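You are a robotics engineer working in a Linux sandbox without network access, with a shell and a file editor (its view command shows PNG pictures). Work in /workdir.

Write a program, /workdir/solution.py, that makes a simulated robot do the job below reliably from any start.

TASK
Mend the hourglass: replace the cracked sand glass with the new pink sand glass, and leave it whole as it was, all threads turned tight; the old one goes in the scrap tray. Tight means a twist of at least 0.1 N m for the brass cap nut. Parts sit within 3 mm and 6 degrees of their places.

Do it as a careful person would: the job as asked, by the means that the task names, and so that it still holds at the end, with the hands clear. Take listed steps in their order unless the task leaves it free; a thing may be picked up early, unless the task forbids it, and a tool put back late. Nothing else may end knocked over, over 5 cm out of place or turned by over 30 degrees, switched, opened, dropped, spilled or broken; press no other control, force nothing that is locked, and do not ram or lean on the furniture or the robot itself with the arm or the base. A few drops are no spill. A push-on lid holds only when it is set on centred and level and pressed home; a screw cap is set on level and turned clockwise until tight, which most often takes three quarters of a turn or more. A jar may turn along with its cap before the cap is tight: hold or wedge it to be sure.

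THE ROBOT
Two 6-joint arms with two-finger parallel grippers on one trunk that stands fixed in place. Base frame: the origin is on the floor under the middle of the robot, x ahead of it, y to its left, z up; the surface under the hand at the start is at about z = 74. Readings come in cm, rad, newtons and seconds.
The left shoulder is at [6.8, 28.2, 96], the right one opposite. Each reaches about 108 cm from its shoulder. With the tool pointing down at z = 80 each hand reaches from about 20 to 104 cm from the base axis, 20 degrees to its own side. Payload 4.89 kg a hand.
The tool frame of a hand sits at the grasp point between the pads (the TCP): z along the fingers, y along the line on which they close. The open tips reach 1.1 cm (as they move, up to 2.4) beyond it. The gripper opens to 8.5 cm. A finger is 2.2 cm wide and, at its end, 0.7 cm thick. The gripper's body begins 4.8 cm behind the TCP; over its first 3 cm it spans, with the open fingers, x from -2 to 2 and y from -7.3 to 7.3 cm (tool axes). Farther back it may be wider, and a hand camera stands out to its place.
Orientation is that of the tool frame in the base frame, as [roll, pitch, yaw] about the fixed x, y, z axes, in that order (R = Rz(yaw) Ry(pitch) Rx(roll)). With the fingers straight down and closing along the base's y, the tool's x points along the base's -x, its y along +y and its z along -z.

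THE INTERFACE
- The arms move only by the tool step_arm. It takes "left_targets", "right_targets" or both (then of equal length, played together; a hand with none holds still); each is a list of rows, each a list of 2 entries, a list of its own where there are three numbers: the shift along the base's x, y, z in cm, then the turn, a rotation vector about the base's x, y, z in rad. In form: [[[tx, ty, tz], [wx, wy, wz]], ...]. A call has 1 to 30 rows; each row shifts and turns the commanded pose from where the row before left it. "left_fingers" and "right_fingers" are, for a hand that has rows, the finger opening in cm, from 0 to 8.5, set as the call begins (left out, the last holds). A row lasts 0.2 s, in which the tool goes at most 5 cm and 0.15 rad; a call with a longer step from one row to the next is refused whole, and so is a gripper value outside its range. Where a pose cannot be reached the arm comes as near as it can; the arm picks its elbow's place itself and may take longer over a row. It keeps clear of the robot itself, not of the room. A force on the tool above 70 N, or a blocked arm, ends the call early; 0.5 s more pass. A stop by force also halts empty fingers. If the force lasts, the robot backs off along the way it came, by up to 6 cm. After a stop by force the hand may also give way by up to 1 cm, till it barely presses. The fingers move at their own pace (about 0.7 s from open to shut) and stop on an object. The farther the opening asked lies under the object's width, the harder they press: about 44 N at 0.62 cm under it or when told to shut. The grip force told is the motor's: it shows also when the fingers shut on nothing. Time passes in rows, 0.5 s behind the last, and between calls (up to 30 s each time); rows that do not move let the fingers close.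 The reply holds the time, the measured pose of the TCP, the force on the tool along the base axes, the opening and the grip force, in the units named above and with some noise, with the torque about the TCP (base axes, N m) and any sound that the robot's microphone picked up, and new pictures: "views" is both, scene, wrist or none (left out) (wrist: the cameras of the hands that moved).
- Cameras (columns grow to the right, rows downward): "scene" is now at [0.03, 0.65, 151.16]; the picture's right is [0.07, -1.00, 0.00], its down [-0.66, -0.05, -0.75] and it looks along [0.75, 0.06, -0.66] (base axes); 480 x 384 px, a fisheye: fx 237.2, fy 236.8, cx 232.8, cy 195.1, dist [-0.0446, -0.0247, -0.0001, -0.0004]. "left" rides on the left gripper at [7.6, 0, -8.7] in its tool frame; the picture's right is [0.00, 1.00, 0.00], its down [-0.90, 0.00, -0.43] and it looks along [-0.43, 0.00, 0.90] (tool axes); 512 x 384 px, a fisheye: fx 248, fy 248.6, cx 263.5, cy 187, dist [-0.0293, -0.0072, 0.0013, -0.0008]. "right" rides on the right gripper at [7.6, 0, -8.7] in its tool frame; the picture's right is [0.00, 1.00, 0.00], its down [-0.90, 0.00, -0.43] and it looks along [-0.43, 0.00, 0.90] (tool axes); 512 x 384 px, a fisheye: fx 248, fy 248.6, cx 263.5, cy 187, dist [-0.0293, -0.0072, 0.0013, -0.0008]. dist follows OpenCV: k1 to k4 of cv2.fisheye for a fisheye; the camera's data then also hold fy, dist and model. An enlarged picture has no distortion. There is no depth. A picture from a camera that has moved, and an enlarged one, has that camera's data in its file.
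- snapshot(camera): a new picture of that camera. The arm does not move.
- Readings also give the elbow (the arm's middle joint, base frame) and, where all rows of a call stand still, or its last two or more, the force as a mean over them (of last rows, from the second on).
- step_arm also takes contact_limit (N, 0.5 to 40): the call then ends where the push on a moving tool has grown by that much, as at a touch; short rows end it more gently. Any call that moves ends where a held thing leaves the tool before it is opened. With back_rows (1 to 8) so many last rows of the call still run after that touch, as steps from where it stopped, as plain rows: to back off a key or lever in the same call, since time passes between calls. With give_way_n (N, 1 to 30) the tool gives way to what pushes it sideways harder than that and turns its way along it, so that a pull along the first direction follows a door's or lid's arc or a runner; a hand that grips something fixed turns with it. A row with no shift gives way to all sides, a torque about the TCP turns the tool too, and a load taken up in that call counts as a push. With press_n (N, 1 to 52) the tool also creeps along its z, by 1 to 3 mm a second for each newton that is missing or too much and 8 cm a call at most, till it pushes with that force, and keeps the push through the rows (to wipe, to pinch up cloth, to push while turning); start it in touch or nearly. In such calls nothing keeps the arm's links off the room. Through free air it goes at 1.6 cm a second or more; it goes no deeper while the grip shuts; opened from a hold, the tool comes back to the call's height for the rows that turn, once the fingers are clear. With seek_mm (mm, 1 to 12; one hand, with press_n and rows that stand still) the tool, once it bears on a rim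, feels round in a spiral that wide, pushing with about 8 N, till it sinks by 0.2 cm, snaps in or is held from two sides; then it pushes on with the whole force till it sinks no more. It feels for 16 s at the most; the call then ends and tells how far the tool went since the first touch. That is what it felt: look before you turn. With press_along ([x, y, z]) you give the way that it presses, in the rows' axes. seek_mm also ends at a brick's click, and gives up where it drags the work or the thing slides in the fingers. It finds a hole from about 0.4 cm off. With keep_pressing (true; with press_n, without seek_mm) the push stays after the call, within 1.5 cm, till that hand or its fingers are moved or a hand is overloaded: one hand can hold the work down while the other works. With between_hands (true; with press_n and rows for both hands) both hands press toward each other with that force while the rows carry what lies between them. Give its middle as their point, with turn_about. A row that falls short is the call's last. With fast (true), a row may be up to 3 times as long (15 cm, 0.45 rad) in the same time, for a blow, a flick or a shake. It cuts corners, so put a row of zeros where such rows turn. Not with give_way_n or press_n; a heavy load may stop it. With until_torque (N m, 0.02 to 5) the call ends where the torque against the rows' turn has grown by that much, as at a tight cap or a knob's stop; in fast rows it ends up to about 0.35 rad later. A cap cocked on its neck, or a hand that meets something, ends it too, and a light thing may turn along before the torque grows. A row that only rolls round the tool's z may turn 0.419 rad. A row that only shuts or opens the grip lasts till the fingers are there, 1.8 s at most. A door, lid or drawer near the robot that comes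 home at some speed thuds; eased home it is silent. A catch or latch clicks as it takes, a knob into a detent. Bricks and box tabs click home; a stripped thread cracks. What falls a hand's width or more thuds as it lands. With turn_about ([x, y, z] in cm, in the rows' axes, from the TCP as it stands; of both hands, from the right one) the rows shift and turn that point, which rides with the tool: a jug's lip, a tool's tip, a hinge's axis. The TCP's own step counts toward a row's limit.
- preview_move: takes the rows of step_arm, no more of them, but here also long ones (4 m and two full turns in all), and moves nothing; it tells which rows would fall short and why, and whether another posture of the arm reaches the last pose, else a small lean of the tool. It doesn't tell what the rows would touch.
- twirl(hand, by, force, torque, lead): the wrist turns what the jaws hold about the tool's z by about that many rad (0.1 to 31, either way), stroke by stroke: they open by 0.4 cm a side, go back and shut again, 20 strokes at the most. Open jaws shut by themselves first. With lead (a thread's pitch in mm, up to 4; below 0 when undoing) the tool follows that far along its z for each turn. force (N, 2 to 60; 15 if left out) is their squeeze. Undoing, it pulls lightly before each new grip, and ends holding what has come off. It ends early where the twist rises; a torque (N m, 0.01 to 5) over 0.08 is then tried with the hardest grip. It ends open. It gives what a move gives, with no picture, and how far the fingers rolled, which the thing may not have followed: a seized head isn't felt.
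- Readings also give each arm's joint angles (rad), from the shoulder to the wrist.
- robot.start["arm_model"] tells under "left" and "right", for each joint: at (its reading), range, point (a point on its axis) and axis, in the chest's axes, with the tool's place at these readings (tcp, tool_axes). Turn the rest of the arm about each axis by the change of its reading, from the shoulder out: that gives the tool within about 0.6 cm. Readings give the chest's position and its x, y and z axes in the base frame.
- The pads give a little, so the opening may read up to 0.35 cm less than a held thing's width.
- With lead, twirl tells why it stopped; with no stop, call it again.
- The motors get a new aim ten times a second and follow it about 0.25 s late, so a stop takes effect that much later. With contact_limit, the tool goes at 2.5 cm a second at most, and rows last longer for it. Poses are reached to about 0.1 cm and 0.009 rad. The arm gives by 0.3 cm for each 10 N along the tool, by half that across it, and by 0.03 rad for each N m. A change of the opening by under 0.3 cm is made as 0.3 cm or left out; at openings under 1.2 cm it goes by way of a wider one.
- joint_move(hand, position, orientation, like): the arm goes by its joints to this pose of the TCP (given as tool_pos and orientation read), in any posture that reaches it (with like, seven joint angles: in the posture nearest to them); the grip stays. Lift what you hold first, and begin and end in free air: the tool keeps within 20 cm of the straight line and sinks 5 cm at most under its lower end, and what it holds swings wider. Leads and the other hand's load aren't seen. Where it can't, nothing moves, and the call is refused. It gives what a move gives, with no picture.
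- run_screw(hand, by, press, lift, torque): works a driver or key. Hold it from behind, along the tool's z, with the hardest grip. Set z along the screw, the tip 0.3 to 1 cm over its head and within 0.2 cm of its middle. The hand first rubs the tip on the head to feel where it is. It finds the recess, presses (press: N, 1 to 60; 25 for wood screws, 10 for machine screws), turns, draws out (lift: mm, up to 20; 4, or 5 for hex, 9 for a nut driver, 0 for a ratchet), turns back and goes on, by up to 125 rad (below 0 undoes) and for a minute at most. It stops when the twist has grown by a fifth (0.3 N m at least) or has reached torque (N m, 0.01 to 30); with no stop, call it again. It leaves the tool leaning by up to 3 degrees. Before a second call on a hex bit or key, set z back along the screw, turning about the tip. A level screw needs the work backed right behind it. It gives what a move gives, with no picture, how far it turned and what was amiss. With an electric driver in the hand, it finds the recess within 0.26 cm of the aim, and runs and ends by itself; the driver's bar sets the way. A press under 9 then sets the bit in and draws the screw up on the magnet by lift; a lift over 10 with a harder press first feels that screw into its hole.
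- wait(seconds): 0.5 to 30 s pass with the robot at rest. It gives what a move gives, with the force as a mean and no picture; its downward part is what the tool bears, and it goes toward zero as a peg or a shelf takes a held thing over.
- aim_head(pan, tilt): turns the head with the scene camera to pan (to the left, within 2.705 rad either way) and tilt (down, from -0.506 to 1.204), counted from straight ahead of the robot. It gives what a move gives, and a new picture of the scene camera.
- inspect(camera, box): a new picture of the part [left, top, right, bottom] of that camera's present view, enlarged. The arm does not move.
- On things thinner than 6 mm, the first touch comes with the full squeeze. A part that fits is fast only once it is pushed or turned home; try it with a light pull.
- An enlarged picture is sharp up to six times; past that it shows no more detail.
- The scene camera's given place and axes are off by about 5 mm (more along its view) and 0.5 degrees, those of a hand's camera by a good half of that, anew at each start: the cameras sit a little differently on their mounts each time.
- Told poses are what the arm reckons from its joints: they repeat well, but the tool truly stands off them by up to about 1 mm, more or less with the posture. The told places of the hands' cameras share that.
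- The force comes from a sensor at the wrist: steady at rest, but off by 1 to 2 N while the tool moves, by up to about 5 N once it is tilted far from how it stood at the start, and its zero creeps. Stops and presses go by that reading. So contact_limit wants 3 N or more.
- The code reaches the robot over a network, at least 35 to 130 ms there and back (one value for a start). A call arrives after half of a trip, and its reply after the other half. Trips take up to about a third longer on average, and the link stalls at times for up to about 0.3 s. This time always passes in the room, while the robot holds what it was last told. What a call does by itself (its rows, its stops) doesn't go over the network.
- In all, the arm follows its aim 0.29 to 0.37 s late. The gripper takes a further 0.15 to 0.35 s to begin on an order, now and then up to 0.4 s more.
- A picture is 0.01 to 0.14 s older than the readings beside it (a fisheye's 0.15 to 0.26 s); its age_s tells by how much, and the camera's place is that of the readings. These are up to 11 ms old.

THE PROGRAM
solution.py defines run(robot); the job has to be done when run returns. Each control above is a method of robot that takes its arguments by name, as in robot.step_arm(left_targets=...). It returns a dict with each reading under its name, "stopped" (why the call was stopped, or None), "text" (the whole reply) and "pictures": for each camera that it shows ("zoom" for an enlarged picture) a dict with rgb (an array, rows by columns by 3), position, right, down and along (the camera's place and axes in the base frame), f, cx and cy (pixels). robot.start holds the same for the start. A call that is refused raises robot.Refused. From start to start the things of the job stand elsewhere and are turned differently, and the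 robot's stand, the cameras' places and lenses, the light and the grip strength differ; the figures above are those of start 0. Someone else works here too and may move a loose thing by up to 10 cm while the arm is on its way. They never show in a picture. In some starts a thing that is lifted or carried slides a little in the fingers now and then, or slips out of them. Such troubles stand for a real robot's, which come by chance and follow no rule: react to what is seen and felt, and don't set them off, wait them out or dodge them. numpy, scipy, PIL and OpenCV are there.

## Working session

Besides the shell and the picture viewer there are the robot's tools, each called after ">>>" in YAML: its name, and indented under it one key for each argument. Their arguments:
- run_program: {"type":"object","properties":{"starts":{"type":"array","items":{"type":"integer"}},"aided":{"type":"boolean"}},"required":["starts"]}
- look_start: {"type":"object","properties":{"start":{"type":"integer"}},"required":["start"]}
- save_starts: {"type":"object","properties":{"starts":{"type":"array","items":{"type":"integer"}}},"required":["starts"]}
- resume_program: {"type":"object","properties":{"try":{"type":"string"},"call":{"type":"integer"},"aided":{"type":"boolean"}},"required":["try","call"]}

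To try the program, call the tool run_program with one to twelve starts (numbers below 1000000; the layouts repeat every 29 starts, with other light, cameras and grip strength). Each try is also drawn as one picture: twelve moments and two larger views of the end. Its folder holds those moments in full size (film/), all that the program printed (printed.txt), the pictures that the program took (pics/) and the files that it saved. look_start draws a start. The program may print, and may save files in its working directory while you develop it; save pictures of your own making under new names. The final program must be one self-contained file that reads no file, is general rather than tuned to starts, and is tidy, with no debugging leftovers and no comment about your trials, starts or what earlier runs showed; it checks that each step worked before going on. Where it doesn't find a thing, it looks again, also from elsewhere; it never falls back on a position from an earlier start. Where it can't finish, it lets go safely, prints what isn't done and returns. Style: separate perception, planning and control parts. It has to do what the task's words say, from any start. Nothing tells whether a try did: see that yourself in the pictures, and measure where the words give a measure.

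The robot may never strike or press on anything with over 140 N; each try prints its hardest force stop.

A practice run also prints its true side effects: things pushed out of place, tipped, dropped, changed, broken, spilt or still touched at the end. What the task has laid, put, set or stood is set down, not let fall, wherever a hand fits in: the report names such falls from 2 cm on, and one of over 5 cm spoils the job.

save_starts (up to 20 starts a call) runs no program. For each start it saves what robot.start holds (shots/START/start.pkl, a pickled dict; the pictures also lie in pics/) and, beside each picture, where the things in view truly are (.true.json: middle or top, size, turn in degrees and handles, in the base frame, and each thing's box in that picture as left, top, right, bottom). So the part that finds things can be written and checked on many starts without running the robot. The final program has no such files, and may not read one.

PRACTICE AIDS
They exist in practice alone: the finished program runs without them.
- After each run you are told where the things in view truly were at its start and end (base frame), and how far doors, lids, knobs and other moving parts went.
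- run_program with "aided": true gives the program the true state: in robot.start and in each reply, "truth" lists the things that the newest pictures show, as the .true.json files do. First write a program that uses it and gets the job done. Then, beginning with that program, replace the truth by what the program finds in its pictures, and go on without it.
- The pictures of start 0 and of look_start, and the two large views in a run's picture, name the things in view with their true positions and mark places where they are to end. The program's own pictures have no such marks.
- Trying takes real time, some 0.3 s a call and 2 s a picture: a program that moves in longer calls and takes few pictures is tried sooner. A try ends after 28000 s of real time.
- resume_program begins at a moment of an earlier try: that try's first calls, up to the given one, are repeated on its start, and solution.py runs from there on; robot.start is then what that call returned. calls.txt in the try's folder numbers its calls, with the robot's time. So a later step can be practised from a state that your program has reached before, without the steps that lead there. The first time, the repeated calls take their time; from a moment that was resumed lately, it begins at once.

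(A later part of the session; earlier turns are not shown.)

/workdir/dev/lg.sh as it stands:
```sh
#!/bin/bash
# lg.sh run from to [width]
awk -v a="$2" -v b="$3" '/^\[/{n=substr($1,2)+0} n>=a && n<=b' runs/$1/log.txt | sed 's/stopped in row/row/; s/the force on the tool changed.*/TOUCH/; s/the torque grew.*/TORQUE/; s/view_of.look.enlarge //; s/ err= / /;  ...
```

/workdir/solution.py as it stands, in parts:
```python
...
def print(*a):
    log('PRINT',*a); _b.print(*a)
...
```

```bash
cd /workdir && for s in 1 2 3 18; do echo start $s; grep -B0 "err=\[" runs/014_start$s/log.txt | awk 'NR%3==0' | cut -c1-190; done; dev/lg.sh 014_start2 296 317 200 | grep -v "^ T\|ZOOM"; ls runs/014_start2/pics | head -80 | tr '\n' ' '
```

```text
start 1
   FIT base [66.79  7.22 73.98] yaw 1.0 tilt 0.0 d=[-0. -0. -0.] s=0.57 err=[0.0977, 0.0475, 0.0482, -0.0001, 0.0058, -0.0002] w=8.53 base:0.49 knob:0.47 nut0:0.56 nut1:0.58 nut2:0.56 plate:
   FIT nut [71.48  7.28 90.18] yaw 0.0 tilt 0.0 d=[-0. -0. -0.] s=0.52 err=[0.085, 0.0476, 0.0482, -0.0001, 0.0058, -0.0002] w=3.17 nut:0.52
   FIT nut [64.86 11.18 90.18] yaw 0.0 tilt 0.0 d=[-0.04  0.   -0.  ] s=0.49 err=[0.0829, 0.0417, 0.0482, -0.0001, 0.0058, -0.0002] w=3.2 nut:0.49
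--
   FIT nut [66.08  3.92 90.18] yaw -0.0 tilt 0.0 d=[-0. -0. -0.] s=0.54 err=[0.1009, 0.0452, 0.0482, -0.0001, 0.0058, -0.0002] w=3.2 nut:0.54
   FIT base [66.53  7.45 73.98] yaw 21.9 tilt 0.0 d=[0. 0. 0.] s=0.59 err=[-0.291, 0.155, 0.0475, 0.0014, 0.0009, 0.0018] w=8.53 base:0.70 post0:0.40 post1:0.41 post2:0.37 shoulder0:0.65 sho
start 2
   FIT base [65.38 -2.55 74.  ] yaw -2.9 tilt 0.0 d=[ 0.  0. -0.] s=0.62 err=[-0.1396, -0.1569, -0.1773, -0.0062, -0.0001, -0.0037] w=8.52 base:0.70 knob:0.53 nut0:0.61 nut1:0.62 nut2:0.61 p
   FIT nut [70.06 -2.81 90.19] yaw 0.0 tilt 0.0 d=[ 0.  0. -0.] s=0.50 err=[-0.1332, -0.1776, -0.1773, -0.0062, -0.0001, -0.0037] w=3.16 nut:0.50
   FIT nut [63.24  1.69 90.2 ] yaw -0.0 tilt 0.0 d=[0.01 0.   0.  ] s=0.53 err=[-0.1417, -0.1842, -0.1773, -0.0062, -0.0001, -0.0037] w=3.2 nut:0.53
--
   FIT nut [62.88 -5.83 90.2 ] yaw 0.0 tilt 0.0 d=[-0.  0. -0.] s=0.53 err=[-0.1342, -0.1811, -0.1773, -0.0062, -0.0001, -0.0037] w=3.2 nut:0.53
   FIT base [65.25 -2.07 74.  ] yaw -6.1 tilt 0.1 d=[-0. -0.  0.] s=0.33 err=[0.18, -0.0512, 0.2674, -0.0041, 0.0014, 0.0034] w=8.52 base:0.41 post0:0.31 post1:0.27 post2:0.27 shoulder0:0.22
start 3
   FIT base [67.57  4.82 74.01] yaw 1.7 tilt 0.1 d=[ 0. -0.  0.] s=0.59 err=[0.291, -0.031, 0.028, 0.0043, -0.0014, 0.0029] w=8.52 base:0.67 knob:0.49 nut0:0.57 nut1:0.59 nut2:0.58 plate:0.7
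   FIT nut [72.24  4.97 90.21] yaw 0.0 tilt 0.0 d=[ 0. -0. -0.] s=0.54 err=[0.3049, -0.0576, 0.028, 0.0043, -0.0014, 0.0029] w=3.25 nut:0.54
   FIT nut [65.87  8.71 90.21] yaw -0.0 tilt 0.0 d=[-0.   -0.01 -0.  ] s=0.47 err=[0.2931, -0.0616, 0.028, 0.0043, -0.0014, 0.0029] w=3.2 nut:0.47
--
   FIT nut [65.94  0.76 90.21] yaw 0.0 tilt 0.0 d=[ 0. -0. -0.] s=0.54 err=[0.2908, -0.0511, 0.028, 0.0043, -0.0014, 0.0029] w=3.16 nut:0.54
   FIT base [67.44  4.22 74.01] yaw 11.8 tilt 0.1 d=[-0.04 -0.01 -0.  ] s=0.37 err=[-0.4644, 0.0543, -0.2937, 0.0068, 0.0112, -0.0165] w=8.52 base:0.36 post0:0.33 post1:0.29 post2:0.22 shoul
start 18
   FIT base [60.76 -3.33 74.04] yaw -0.0 tilt 0.0 d=[-0.  0.  0.] s=0.60 err=[0.1612, -0.0796, 0.182, 0.0002, 0.0024, 0.0111] w=8.52 base:0.58 knob:0.48 nut0:0.57 nut1:0.60 nut2:0.59 plate:0
   FIT nut [65.46 -3.32 90.24] yaw -0.0 tilt 0.0 d=[-0.  0. -0.] s=0.49 err=[0.1524, -0.0735, 0.182, 0.0002, 0.0024, 0.0111] w=3.2 nut:0.49
   FIT nut [59.13  0.78 90.24] yaw 0.0 tilt 0.0 d=[ 0.03  0.01 -0.  ] s=0.51 err=[0.1559, -0.0741, 0.182, 0.0002, 0.0024, 0.0111] w=3.2 nut:0.51
--
   FIT nut [58.61 -7.3  90.24] yaw -0.0 tilt 0.1 d=[-0.  0. -0.] s=0.52 err=[0.1348, -0.0759, 0.182, 0.0002, 0.0024, 0.0111] w=3.16 nut:0.52
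   FIT base [60.15 -3.91 74.04] yaw 7.8 tilt 0.0 d=[-0. -0.  0.] s=0.60 err=[-0.1137, -0.111, 0.0178, 0.0036, -0.0005, 0.0037] w=8.52 base:0.71 post0:0.40 post1:0.43 post2:0.39 shoulder0:0.6
[296] withdraw.travel.go l t=511.4 p=[63.37,-20.05,108.13] tilt=[12. -4.] q6=0.665 F=[0.5,0.3,-1.0] Mz=0.01 w=3.56 g=0.1 EXTRA ['left hand out of reach,approached as far as the arm can: row 7 (row 7: 
[297] withdraw.travel.go l t=515.5 p=[45.86,38.05,110.01] tilt=[-2. -0.] q6=-0.237 F=[0.4,0.4,-0.4] Mz=0.0 w=3.56 g=0.1 
[298] find.travel.go r t=518.5 p=[65.33,-1.9,109.95] tilt=[-2. -2.] q6=0.408 F=[-1.2,0.0,0.4] Mz=-0.03 w=8.52 g=0.1 
[299] find.travel.go r t=524.0 p=[65.37,-1.9,97.98] tilt=[0. 1.] q6=0.407 F=[-0.2,0.5,-0.7] Mz=-0.01 w=8.52 g=0.1 
 FIT base [65.08 -2.31 74.18] yaw -5.5 tilt 0.0 d=[-0.26 -0.4 0.18] s=0.35 w=8.52 base:0.38 post0:0.45 post1:0.29 post2:0.16 shoulder0:0.09 shoulder1:0.44 shoulder2:0.15 stud0:0.41 stud1:0.60 stud2:0.
[302] calibrate.wind.swing r t=527.5 p=[65.38,-1.9,98.0] tilt=[-4. -2.] q6=-2.101 F=[-1.1,0.6,-0.2] Mz=-0.02 w=8.52 g=0.0 
[305] calibrate.wind.swing r t=530.5 p=[65.37,-1.9,98.01] tilt=[1. 1.] q6=-0.002 F=[-0.1,0.1,-0.5] Mz=-0.02 w=8.52 g=0.0 
[308] calibrate.wind.swing r t=533.6 p=[65.37,-1.9,98.01] tilt=[-3. -3.] q6=2.096 F=[-0.7,-0.2,-0.5] Mz=-0.03 w=8.52 g=0.0 
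[311] calibrate.wind.swing r t=536.6 p=[65.36,-1.9,98.01] tilt=[3. 1.] q6=0.0 F=[0.1,0.3,0.3] Mz=-0.01 w=8.52 g=0.1 
[312] scrap_old_glass.calibrate.go r t=538.0 p=[59.11,-2.36,104.0] tilt=[-2. 4.] q6=0.438 F=[-0.6,0.3,-0.9] Mz=-0.02 w=8.52 g=0.0 
 FIT base [65.26 -2.07 74. ] yaw -6.1 tilt 0.1 d=[0.18 0.24 0. ] s=0.31 err=[0.1695,0.0194,0.221,-0.0016,0.0015,0.0015] w=8.52 base:0.40 post0:0.29 post1:0.29 post2:0.26 shoulder0:0.21 shoulder1:0.17 
 FIT base [65.25 -2.07 74. ] yaw -6.1 tilt 0.1 d=[-0. -0. 0.] s=0.33 err=[0.18,-0.0512,0.2674,-0.0041,0.0014,0.0034] w=8.52 base:0.41 post0:0.31 post1:0.27 post2:0.27 shoulder0:0.22 shoulder1:0.19 sho
 FIT base [65.25 -2.07 74. ] yaw -6.1 tilt 0.1 d=[-0. -0. -0.] s=0.34 err=[0.1835,-0.0651,0.2707,-0.0046,0.0013,0.0043] w=8.52 base:0.42 post0:0.32 post1:0.28 post2:0.28 shoulder0:0.23 shoulder1:0.19 
[315] find.travel.go r t=542.1 p=[62.24,-2.07,104.0] tilt=[3. 2.] q6=0.422 F=[-0.9,0.9,-0.1] Mz=-0.02 w=8.52 g=0.0 
[316] find.travel.go r t=544.5 p=[62.25,-2.06,99.81] tilt=[5. 4.] q6=0.421 F=[0.3,0.5,-0.2] Mz=-0.02 w=8.52 g=0.0 
000_left.json 000_left.png 000_right.json 000_right.png 000_scene.json 000_scene.png 003_scene.json 003_scene.png 005_zoom.json 005_zoom.png 020_zoom.json 020_zoom.png 031_zoom.json 031_zoom.png 043_zoom.json 043_zoom.png 046_zoom.json 046_zoom.png 050_zoom.json 050_zoom.png 053_zoom.json 053_zoom.png 058_zoom.json 058_zoom.png 063_zoom.json 063_zoom.png 068_zoom.json 068_zoom.png 072_zoom.json 072_zoom.png 073_zoom.json 073_zoom.png 084_zoom.json 084_zoom.png 094_zoom.json 094_zoom.png 103_zoom.json 103_zoom.png 111_zoom.json 111_zoom.png 119_zoom.json 119_zoom.png 129_zoom.json 129_zoom.png 138_zoom.json 138_zoom.png 143_zoom.json 143_zoom.png 149_zoom.json 149_zoom.png 155_zoom.json 155_zoom.png 159_zoom.json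 159_zoom.png 163_zoom.json 163_zoom.png 164_zoom.json 164_zoom.png 174_zoom.json 174_zoom.png 182_zoom.json 182_zoom.png 188_zoom.json 188_zoom.png 197_zoom.json 197_zoom.png 205_zoom.json 205_zoom.png 213_zoom.json 213_zoom.png 220_zoom.json 220_zoom.png 225_zoom.json 225_zoom.png 231_zoom.json 231_zoom.png 236_zoom.json 236_zoom.png 241_zoom.json 241_zoom.png 
```

```bash
cd /workdir && cat > dev/x1.py <<'EOF'
import numpy as np
def run(robot):
    S=[[0,0,0],[0,0,0]]
    def fing(w):
        r=robot.step_arm(left_targets=[S],left_fingers=w); r=robot.wait(seconds=0.5); print('fingers',w,r['left_moment'][2],r['left_grip_force'],r['left_joint angles'][6])
    def turn(a,n,stop=9):
        out=[]
        for i in range(n):
            r=robot.step_arm(left_targets=[[[0,0,0],[0,0,-a]],S,S,S]); out.append(f"{r['left_joint angles'][6]:.3f}:{r['left_moment'][2]:.2f}")
            if 'sound' in r['text'] or 'heard' in r['text']: out.append(r['text'][-150:])
            if r['left_moment'][2]>stop: break
        print('turn',a,' '.join(out))
    fing(3.2); fing(0); turn(0.02,10,0.17); fing(3.2); fing(0); turn(-0.02,28); turn(0.02,40,0.17); fing(3.2); fing(0); turn(0.02,14); fing(3.2); fing(0); turn(-0.02,20); fing(3.2)
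EOF
cp dev/x1.py solution.py; grep -n "unscrew.close_on" runs/014_start1/log.txt | head -1 | cut -c1-150
```

```text
82:[60] unscrew.close_on.set_fingers l t=107.2 p=[71.5, 7.32, 92.99] tilt=[ 2. -7.] q6=-2.801 F=[0.0, -0.7, -0.4] Mz=-0.01 w=2.08 g=32.4  
```

>>> resume_program:
  try: "runs/014_start1"
  call: 60

```text
start 1: the program ran to its end; ended at 310 s after 130 calls; force stops 0; side effects: none; picture: runs/015_start1/film.png
truly, at the start (base frame, cm): hourglass frame middle [86.6, 10.3, 83.2], turned -89.0 degrees; pink sand glass middle [92.3, 23.4, 81.2], turned -89.0 degrees; hourglass end plate middle [86.6, 10.3, 90.7], turned -89.0 degrees; brass cap nut middle [91.3, 10.4, 91.9], turned -89.0 degrees; brass cap nut middle [84.2, 14.3, 91.9], turned -89.0 degrees; brass cap nut middle [84.3, 6.2, 91.9], turned -89.0 degrees; cracked sand glass middle [86.6, 10.3, 83.0], turned -89.0 degrees; scrap tray top [90.0, -9.6, 75.1], turned -89.0 degrees
truly, at the end (base frame, cm): hourglass frame middle [67.5, 6.4, 82.5], turned -100.0 degrees; pink sand glass middle [92.3, 23.4, 81.2], turned -89.0 degrees; hourglass end plate middle [67.5, 6.4, 90.0], turned -100.0 degrees; brass cap nut middle [72.2, 5.5, 91.2], turned -92.0 degrees; brass cap nut middle [66.0, 10.8, 91.2], turned -100.0 degrees; brass cap nut middle [64.5, 2.8, 91.2], turned -100.0 degrees; cracked sand glass middle [67.5, 6.4, 82.3], turned -100.0 degrees; scrap tray top [90.0, -9.6, 75.1], turned -89.0 degrees; blue work board middle [89.6, 10.4, 74.3], turned -89.0 degrees; scrap tray middle [90.0, -9.6, 76.2], turned -89.0 degrees
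fingers 3.2 -0.01 0.1 -2.801
fingers 0 -0.01 32.9 -2.801
turn 0.02 -2.817:0.03 -2.834:0.01 -2.859:0.02 -2.876:0.02 -2.896:0.05 -2.916:0.05 -2.936:0.07 -2.958:0.06 -2.974:0.08 -2.998:0.09
fingers 3.2 -0.01 0.0 -2.998
fingers 0 -0.01 32.7 -2.998
turn -0.02 -2.983:-0.06 -2.964:-0.05 -2.939:-0.07 -2.922:-0.05 -2.901:-0.05 -2.883:-0.04 -2.857:-0.02 -2.840:-0.02 -2.824:-0.02 -2.798:-0.04 -2.780:-0.04 -2.759:-0.04 -2.744:-0.04 -2.719:-0.03 -2.697:-0.02 -2.681:-0.03 -2.656:-0.04 -2.639:-0.03 -2.618:-0.01 -2.601:-0.02 -2.578:-0.02 -2.560:-0.02 -2.536:-0.02 -2.520:-0.03 -2.496:-0.02 -2.478:-0.01 -2.461:-0.03 -2.436:-0.03
turn 0.02 -2.454:0.00 -2.475:0.01 -2.492:0.00 -2.517:0.00 -2.532:0.01 -2.557:0.01 -2.574:0.01 -2.597:0.00 -2.615:0.01 -2.632:0.01 -2.658:0.03 -2.674:0.03 -2.698:0.02 -2.714:0.01 -2.737:0.03 -2.752:0.02 -2.775:0.01 -2.796:0.03 -2.813:0.03 -2.840:0.02 -2.855:0.03 -2.876:0.04 -2.897:0.02 -2.916:0.05 -2.937:0.03 -2.957:0.05 -2.974:0.06 -3.000:0.08 -3.014:0.09 -3.037:0.10 -3.053:0.15 -3.065:-0.08 -3.063:-0.07 -3.061:-0.06 -3.061:-0.05 -3.060:-0.06 -3.058:-0.07 -3.061:-0.06 -3.061:-0.07 -3.061:-0.11
fingers 3.2 -0.02 0.1 -3.063
fingers 0 -0.05 33.1 -3.065
turn 0.02 -3.065:-0.04 -3.061:-0.07 -3.061:-0.07 -3.060:-0.08 -3.060:-0.07 -3.065:-0.07 -3.065:-0.06 -3.061:-0.07 -3.061:-0.07 -3.065:-0.06 -3.065:-0.07 -3.063:-0.09 -3.063:-0.07 -3.060:-0.08
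fingers 3.2 -0.02 0.1 -3.061
fingers 0 -0.03 33.2 -3.063
turn -0.02 -3.061:0.00 -3.042:-0.08 -3.021:-0.08 -3.005:-0.06 -2.978:-0.05 -2.962:-0.04 -2.944:-0.01 -2.916:-0.03 -2.901:-0.02 -2.880:-0.03 -2.862:-0.05 -2.840:-0.04 -2.822:-0.04 -2.801:-0.03 -2.780:-0.02 -2.763:-0.03 -2.740:-0.05 -2.724:-0.03 -2.698:-0.03 -2.681:-0.02
fingers 3.2 0.0 0.1 -2.681
```

>>> resume_program:
  try: "runs/014_start1"
  call: 492

```text
start 1: the program ran to its end; ended at 1021 s after 97 calls; force stops 0; side effects: none; picture: runs/016_start1/film.png
truly, at the start (base frame, cm): hourglass frame middle [86.6, 10.3, 83.2], turned -89.0 degrees; pink sand glass middle [92.3, 23.4, 81.2], turned -89.0 degrees; hourglass end plate middle [86.6, 10.3, 90.7], turned -89.0 degrees; brass cap nut middle [91.3, 10.4, 91.9], turned -89.0 degrees; brass cap nut middle [84.2, 14.3, 91.9], turned -89.0 degrees; brass cap nut middle [84.3, 6.2, 91.9], turned -89.0 degrees; cracked sand glass middle [86.6, 10.3, 83.0], turned -89.0 degrees; scrap tray top [90.0, -9.6, 75.1], turned -89.0 degrees
truly, at the end (base frame, cm): hourglass frame middle [66.9, 6.0, 82.5], turned -52.0 degrees; pink sand glass middle [66.8, 6.0, 82.3], turned -99.0 degrees; hourglass end plate middle [66.9, 6.0, 90.0], turned -52.0 degrees; brass cap nut middle [70.6, 8.9, 91.2], turned -31.0 degrees; brass cap nut middle [67.1, 25.0, 75.0], turned -166.0 degrees; cracked sand glass middle [88.9, -10.1, 81.6], turned -128.0 degrees; scrap tray top [90.0, -9.6, 75.1], turned -89.0 degrees; blue work board middle [89.6, 10.4, 74.3], turned -89.0 degrees; scrap tray middle [90.0, -9.6, 76.2], turned -89.0 degrees
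fingers 3.2 0.0 0.1 1.283
fingers 0 0.02 32.6 1.285
turn 0.02 1.271:0.12 1.248:0.12 1.232:0.11 1.210:0.12 1.190:0.14 1.166:0.07 1.152:0.05 1.126:0.10 1.110:-0.02 1.089:0.05
fingers 3.2 -0.01 0.2 1.089
fingers 0 -0.02 33.0 1.089
turn -0.02 1.105:-0.09 1.121:-0.09 1.145:-0.06 1.162:-0.05 1.183:-0.08 1.199:-0.07 1.225:-0.05 1.243:-0.05 1.262:-0.08 1.281:-0.11 1.302:-0.11 1.321:-0.09 1.342:-0.07 1.363:-0.05 1.384:-0.05 1.405:-0.05 1.421:-0.04 1.445:-0.01 1.463:-0.03 1.485:0.02 1.503:-0.03 1.527:0.06 1.546:0.00 1.564:-0.04 1.585:-0.06 1.600:-0.07 1.627:-0.07 1.644:-0.06
turn 0.02 1.628:0.08 1.611:0.11 1.592:0.08 1.569:0.09 1.553:0.14 1.527:0.11 1.513:0.18
fingers 3.2 -0.01 0.0 1.504
fingers 0 0.05 32.9 1.504
turn 0.02 1.492:0.12 1.468:0.14 1.450:0.18 1.431:0.18 1.410:0.16 1.393:0.18 1.370:0.16 1.346:0.09 1.332:0.10 1.307:0.09 1.290:0.04 1.272:0.04 1.246:0.05 1.230:-0.01
fingers 3.2 -0.01 0.1 1.23
fingers 0 0.0 32.6 1.23
turn -0.02 1.244:-0.09 1.262:-0.07 1.286:-0.11 1.302:-0.06 1.323:-0.07 1.344:-0.07 1.365:-0.07 1.386:-0.07 1.400:-0.08 1.424:-0.06 1.443:-0.07 1.464:-0.06 1.487:-0.09 1.504:-0.02 1.527:-0.07 1.545:-0.06 1.562:-0.10 1.588:-0.02 1.609:-0.05 1.623:-0.02
fingers 3.2 -0.03 0.1 1.625
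```

```bash
cd /workdir && for s in 3 18; do grep -E "tighten.swing|tighten.close_on|TORQUE|torque grew|tighten.wind|== STEP screw" runs/014_start$s/log.txt | sed -E 's/.*STEP.*/\n/; s/.*(stroke|wind|close_on|swing).*q6=([-0-9.]+) F=\[([^]]*)\] Mz=([-0-9.]+).*/\2:\4(\3)/' | tr -d ' ' | tr '\n' ' ' | sed 's/   */\n/g'; echo; done; for s in 3 18; do awk '/== STEP screw_on/{p=1} p&&/T frame/{print $3,$4,$5,$6}' runs/014_start$s/log.txt | uniq | tr '\n' ';'; echo; done
```

```text
-1.909:-0.01(-0.2,-0.4,-0.2) 1.504:0.0(0.4,0.0,0.2) 1.497:-0.01(-2.2,1.4,0.1) 1.463:0.06(-1.6,0.4,-0.4) 1.431:0.01(-2.6,0.8,-0.1) 1.396:0.08(-1.9,0.6,-0.2) 1.361:0.06(-0.3,0.3,-0.1) 1.328:0.14(-0.5,-0.1,-0.2) 1.292:0.11(-0.2,-0.2,0.0) 1.257:0.12(-0.5,0.1,-0.1) 1.225:0.17(-0.3,-0.1,-0.2) 1.189:0.13(0.2,0.3,-0.5) 1.155:0.17(0.0,-0.1,-0.1) 1.119:0.17(0.0,-0.1,0.0)
2.246:-0.06(-0.3,0.2,-0.7) 1.496:0.01(0.2,-0.4,-0.1) 1.499:0.01(-1.0,0.8,-0.5) 1.464:0.06(-1.7,1.0,-0.3) 1.431:0.06(-0.4,0.6,-0.3) 1.396:0.09(-0.1,0.2,-0.1) 1.361:0.09(0.3,-0.3,0.0) 1.328:0.12(-0.3,-0.2,-0.4) 1.295:0.12(-0.1,0.1,-0.4) 1.264:0.14(-0.3,-0.3,-0.2) 1.227:0.2(-0.2,-0.1,0.1) 1.194:0.17(0.3,0.3,-0.3)
-1.494:-0.07(-0.7,0.0,0.0) 1.504:-0.01(-0.6,-0.2,-0.8) 1.503:0.03(-3.5,0.5,0.3) 1.471:0.09(-3.2,0.6,-0.2) 1.436:0.13(-3.3,0.3,0.1) 1.403:0.17(-2.6,0.6,-0.2) 

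-1.529:-0.04(0.7,0.2,0.4) 1.501:0.01(0.1,-0.1,-0.1) 1.501:0.03(-2.1,1.1,0.5) 1.47:0.09(0.0,0.1,0.0) 1.435:0.08(-1.1,-0.5,-0.3) 1.401:0.09(0.4,-0.6,-0.4) 1.367:0.11(-0.4,-0.6,-0.1) 1.333:0.11(-0.1,-0.3,0.4) 1.3:0.12(-0.3,-0.6,0.9) 1.269:0.16(0.1,0.1,-0.6) 1.232:0.17(0.4,-0.5,1.4) 1.197:0.21(-0.3,-0.4,0.1)
-1.459:-0.03(-1.3,0.7,-0.2) 1.503:0.02(0.1,-0.8,0.5) 1.501:0.01(-1.5,0.5,0.1) 1.477:0.05(-0.3,2.3,0.4) 1.436:0.08(0.0,2.0,0.0) 1.401:0.06(-0.1,2.0,0.2) 1.367:0.07(-0.1,2.3,0.7) 1.332:0.1(1.9,1.5,0.3) 1.299:0.1(0.6,1.3,-0.4) 1.267:0.13(1.8,1.9,-0.6) 1.232:0.13(2.0,0.9,0.2) 1.197:0.19(1.8,1.3,-0.2) 1.159:0.22(3.6,0.0,-0.5)
-1.354:-0.06(0.2,0.5,-0.3) 1.501:0.0(0.4,-0.4,-0.2) 1.501:0.03(-1.6,-1.1,0.3) 1.468:0.08(-2.2,-0.7,-0.1) 1.435:0.09(-1.1,-0.4,-0.3) 1.398:0.11(-2.5,0.1,-0.4) 1.363:0.08(-1.6,-2.9,-0.1) 1.33:0.11(-2.0,0.4,-0.6) 1.295:0.15(-2.7,-0.2,-0.3) 1.26:0.13(-1.6,0.3,-0.9) 1.223:0.17(-2.1,1.0,-1.2) 1.192:0.17(-0.5,2.1,0.0) 
[67.3, 4.0, 82.5] -79.0;[67.6, 3.9, 82.5] -82.0;[67.8, 4.2, 82.5] -87.0;[67.9, 4.3, 82.5] -88.0;[68.0, 4.4, 82.5] -89.0;[68.2, 4.5, 82.5] -91.0;[68.3, 4.5, 82.5] -94.0;[68.4, 4.6, 82.5] -96.0;[68.6, 5.0, 82.5] -100.0;[68.6, 5.1, 82.5] -100.0;[68.6, 5.1, 82.5] -101.0;[68.5, 5.1, 82.5] -101.0;[68.5, 5.2, 82.5] -101.0;[68.6, 5.3, 82.5] -102.0;[68.5, 5.3, 82.5] -102.0;[68.5, 5.5, 82.5] -103.0;[68.6, 5.5, 82.5] -104.0;[68.4, 5.3, 82.5] -102.0;[68.4, 5.2, 82.5] -101.0;[68.4, 5.1, 82.5] -100.0;[68.5, 5.0, 82.5] -99.0;[68.5, 4.9, 84.1] -99.0;[86.7, 8.6, 83.2] -88.0;
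[60.1, -3.9, 82.5] -82.0;[60.3, -4.1, 82.5] -83.0;[60.5, -4.0, 82.5] -85.0;[60.6, -4.0, 82.5] -88.0;[60.9, -3.9, 82.5] -92.0;[61.0, -3.9, 82.5] -93.0;[61.0, -3.8, 82.5] -95.0;[60.8, -3.6, 82.5] -97.0;[60.8, -3.5, 82.5] -97.0;[60.7, -3.5, 82.5] -96.0;[60.7, -3.4, 82.5] -97.0;[60.8, -3.5, 82.5] -98.0;[60.6, -3.7, 82.5] -96.0;[60.6, -3.7, 82.5] -95.0;[60.7, -3.7, 82.5] -96.0;[60.6, -3.8, 84.1] -96.0;[80.1, -4.1, 83.2] -89.0;
```

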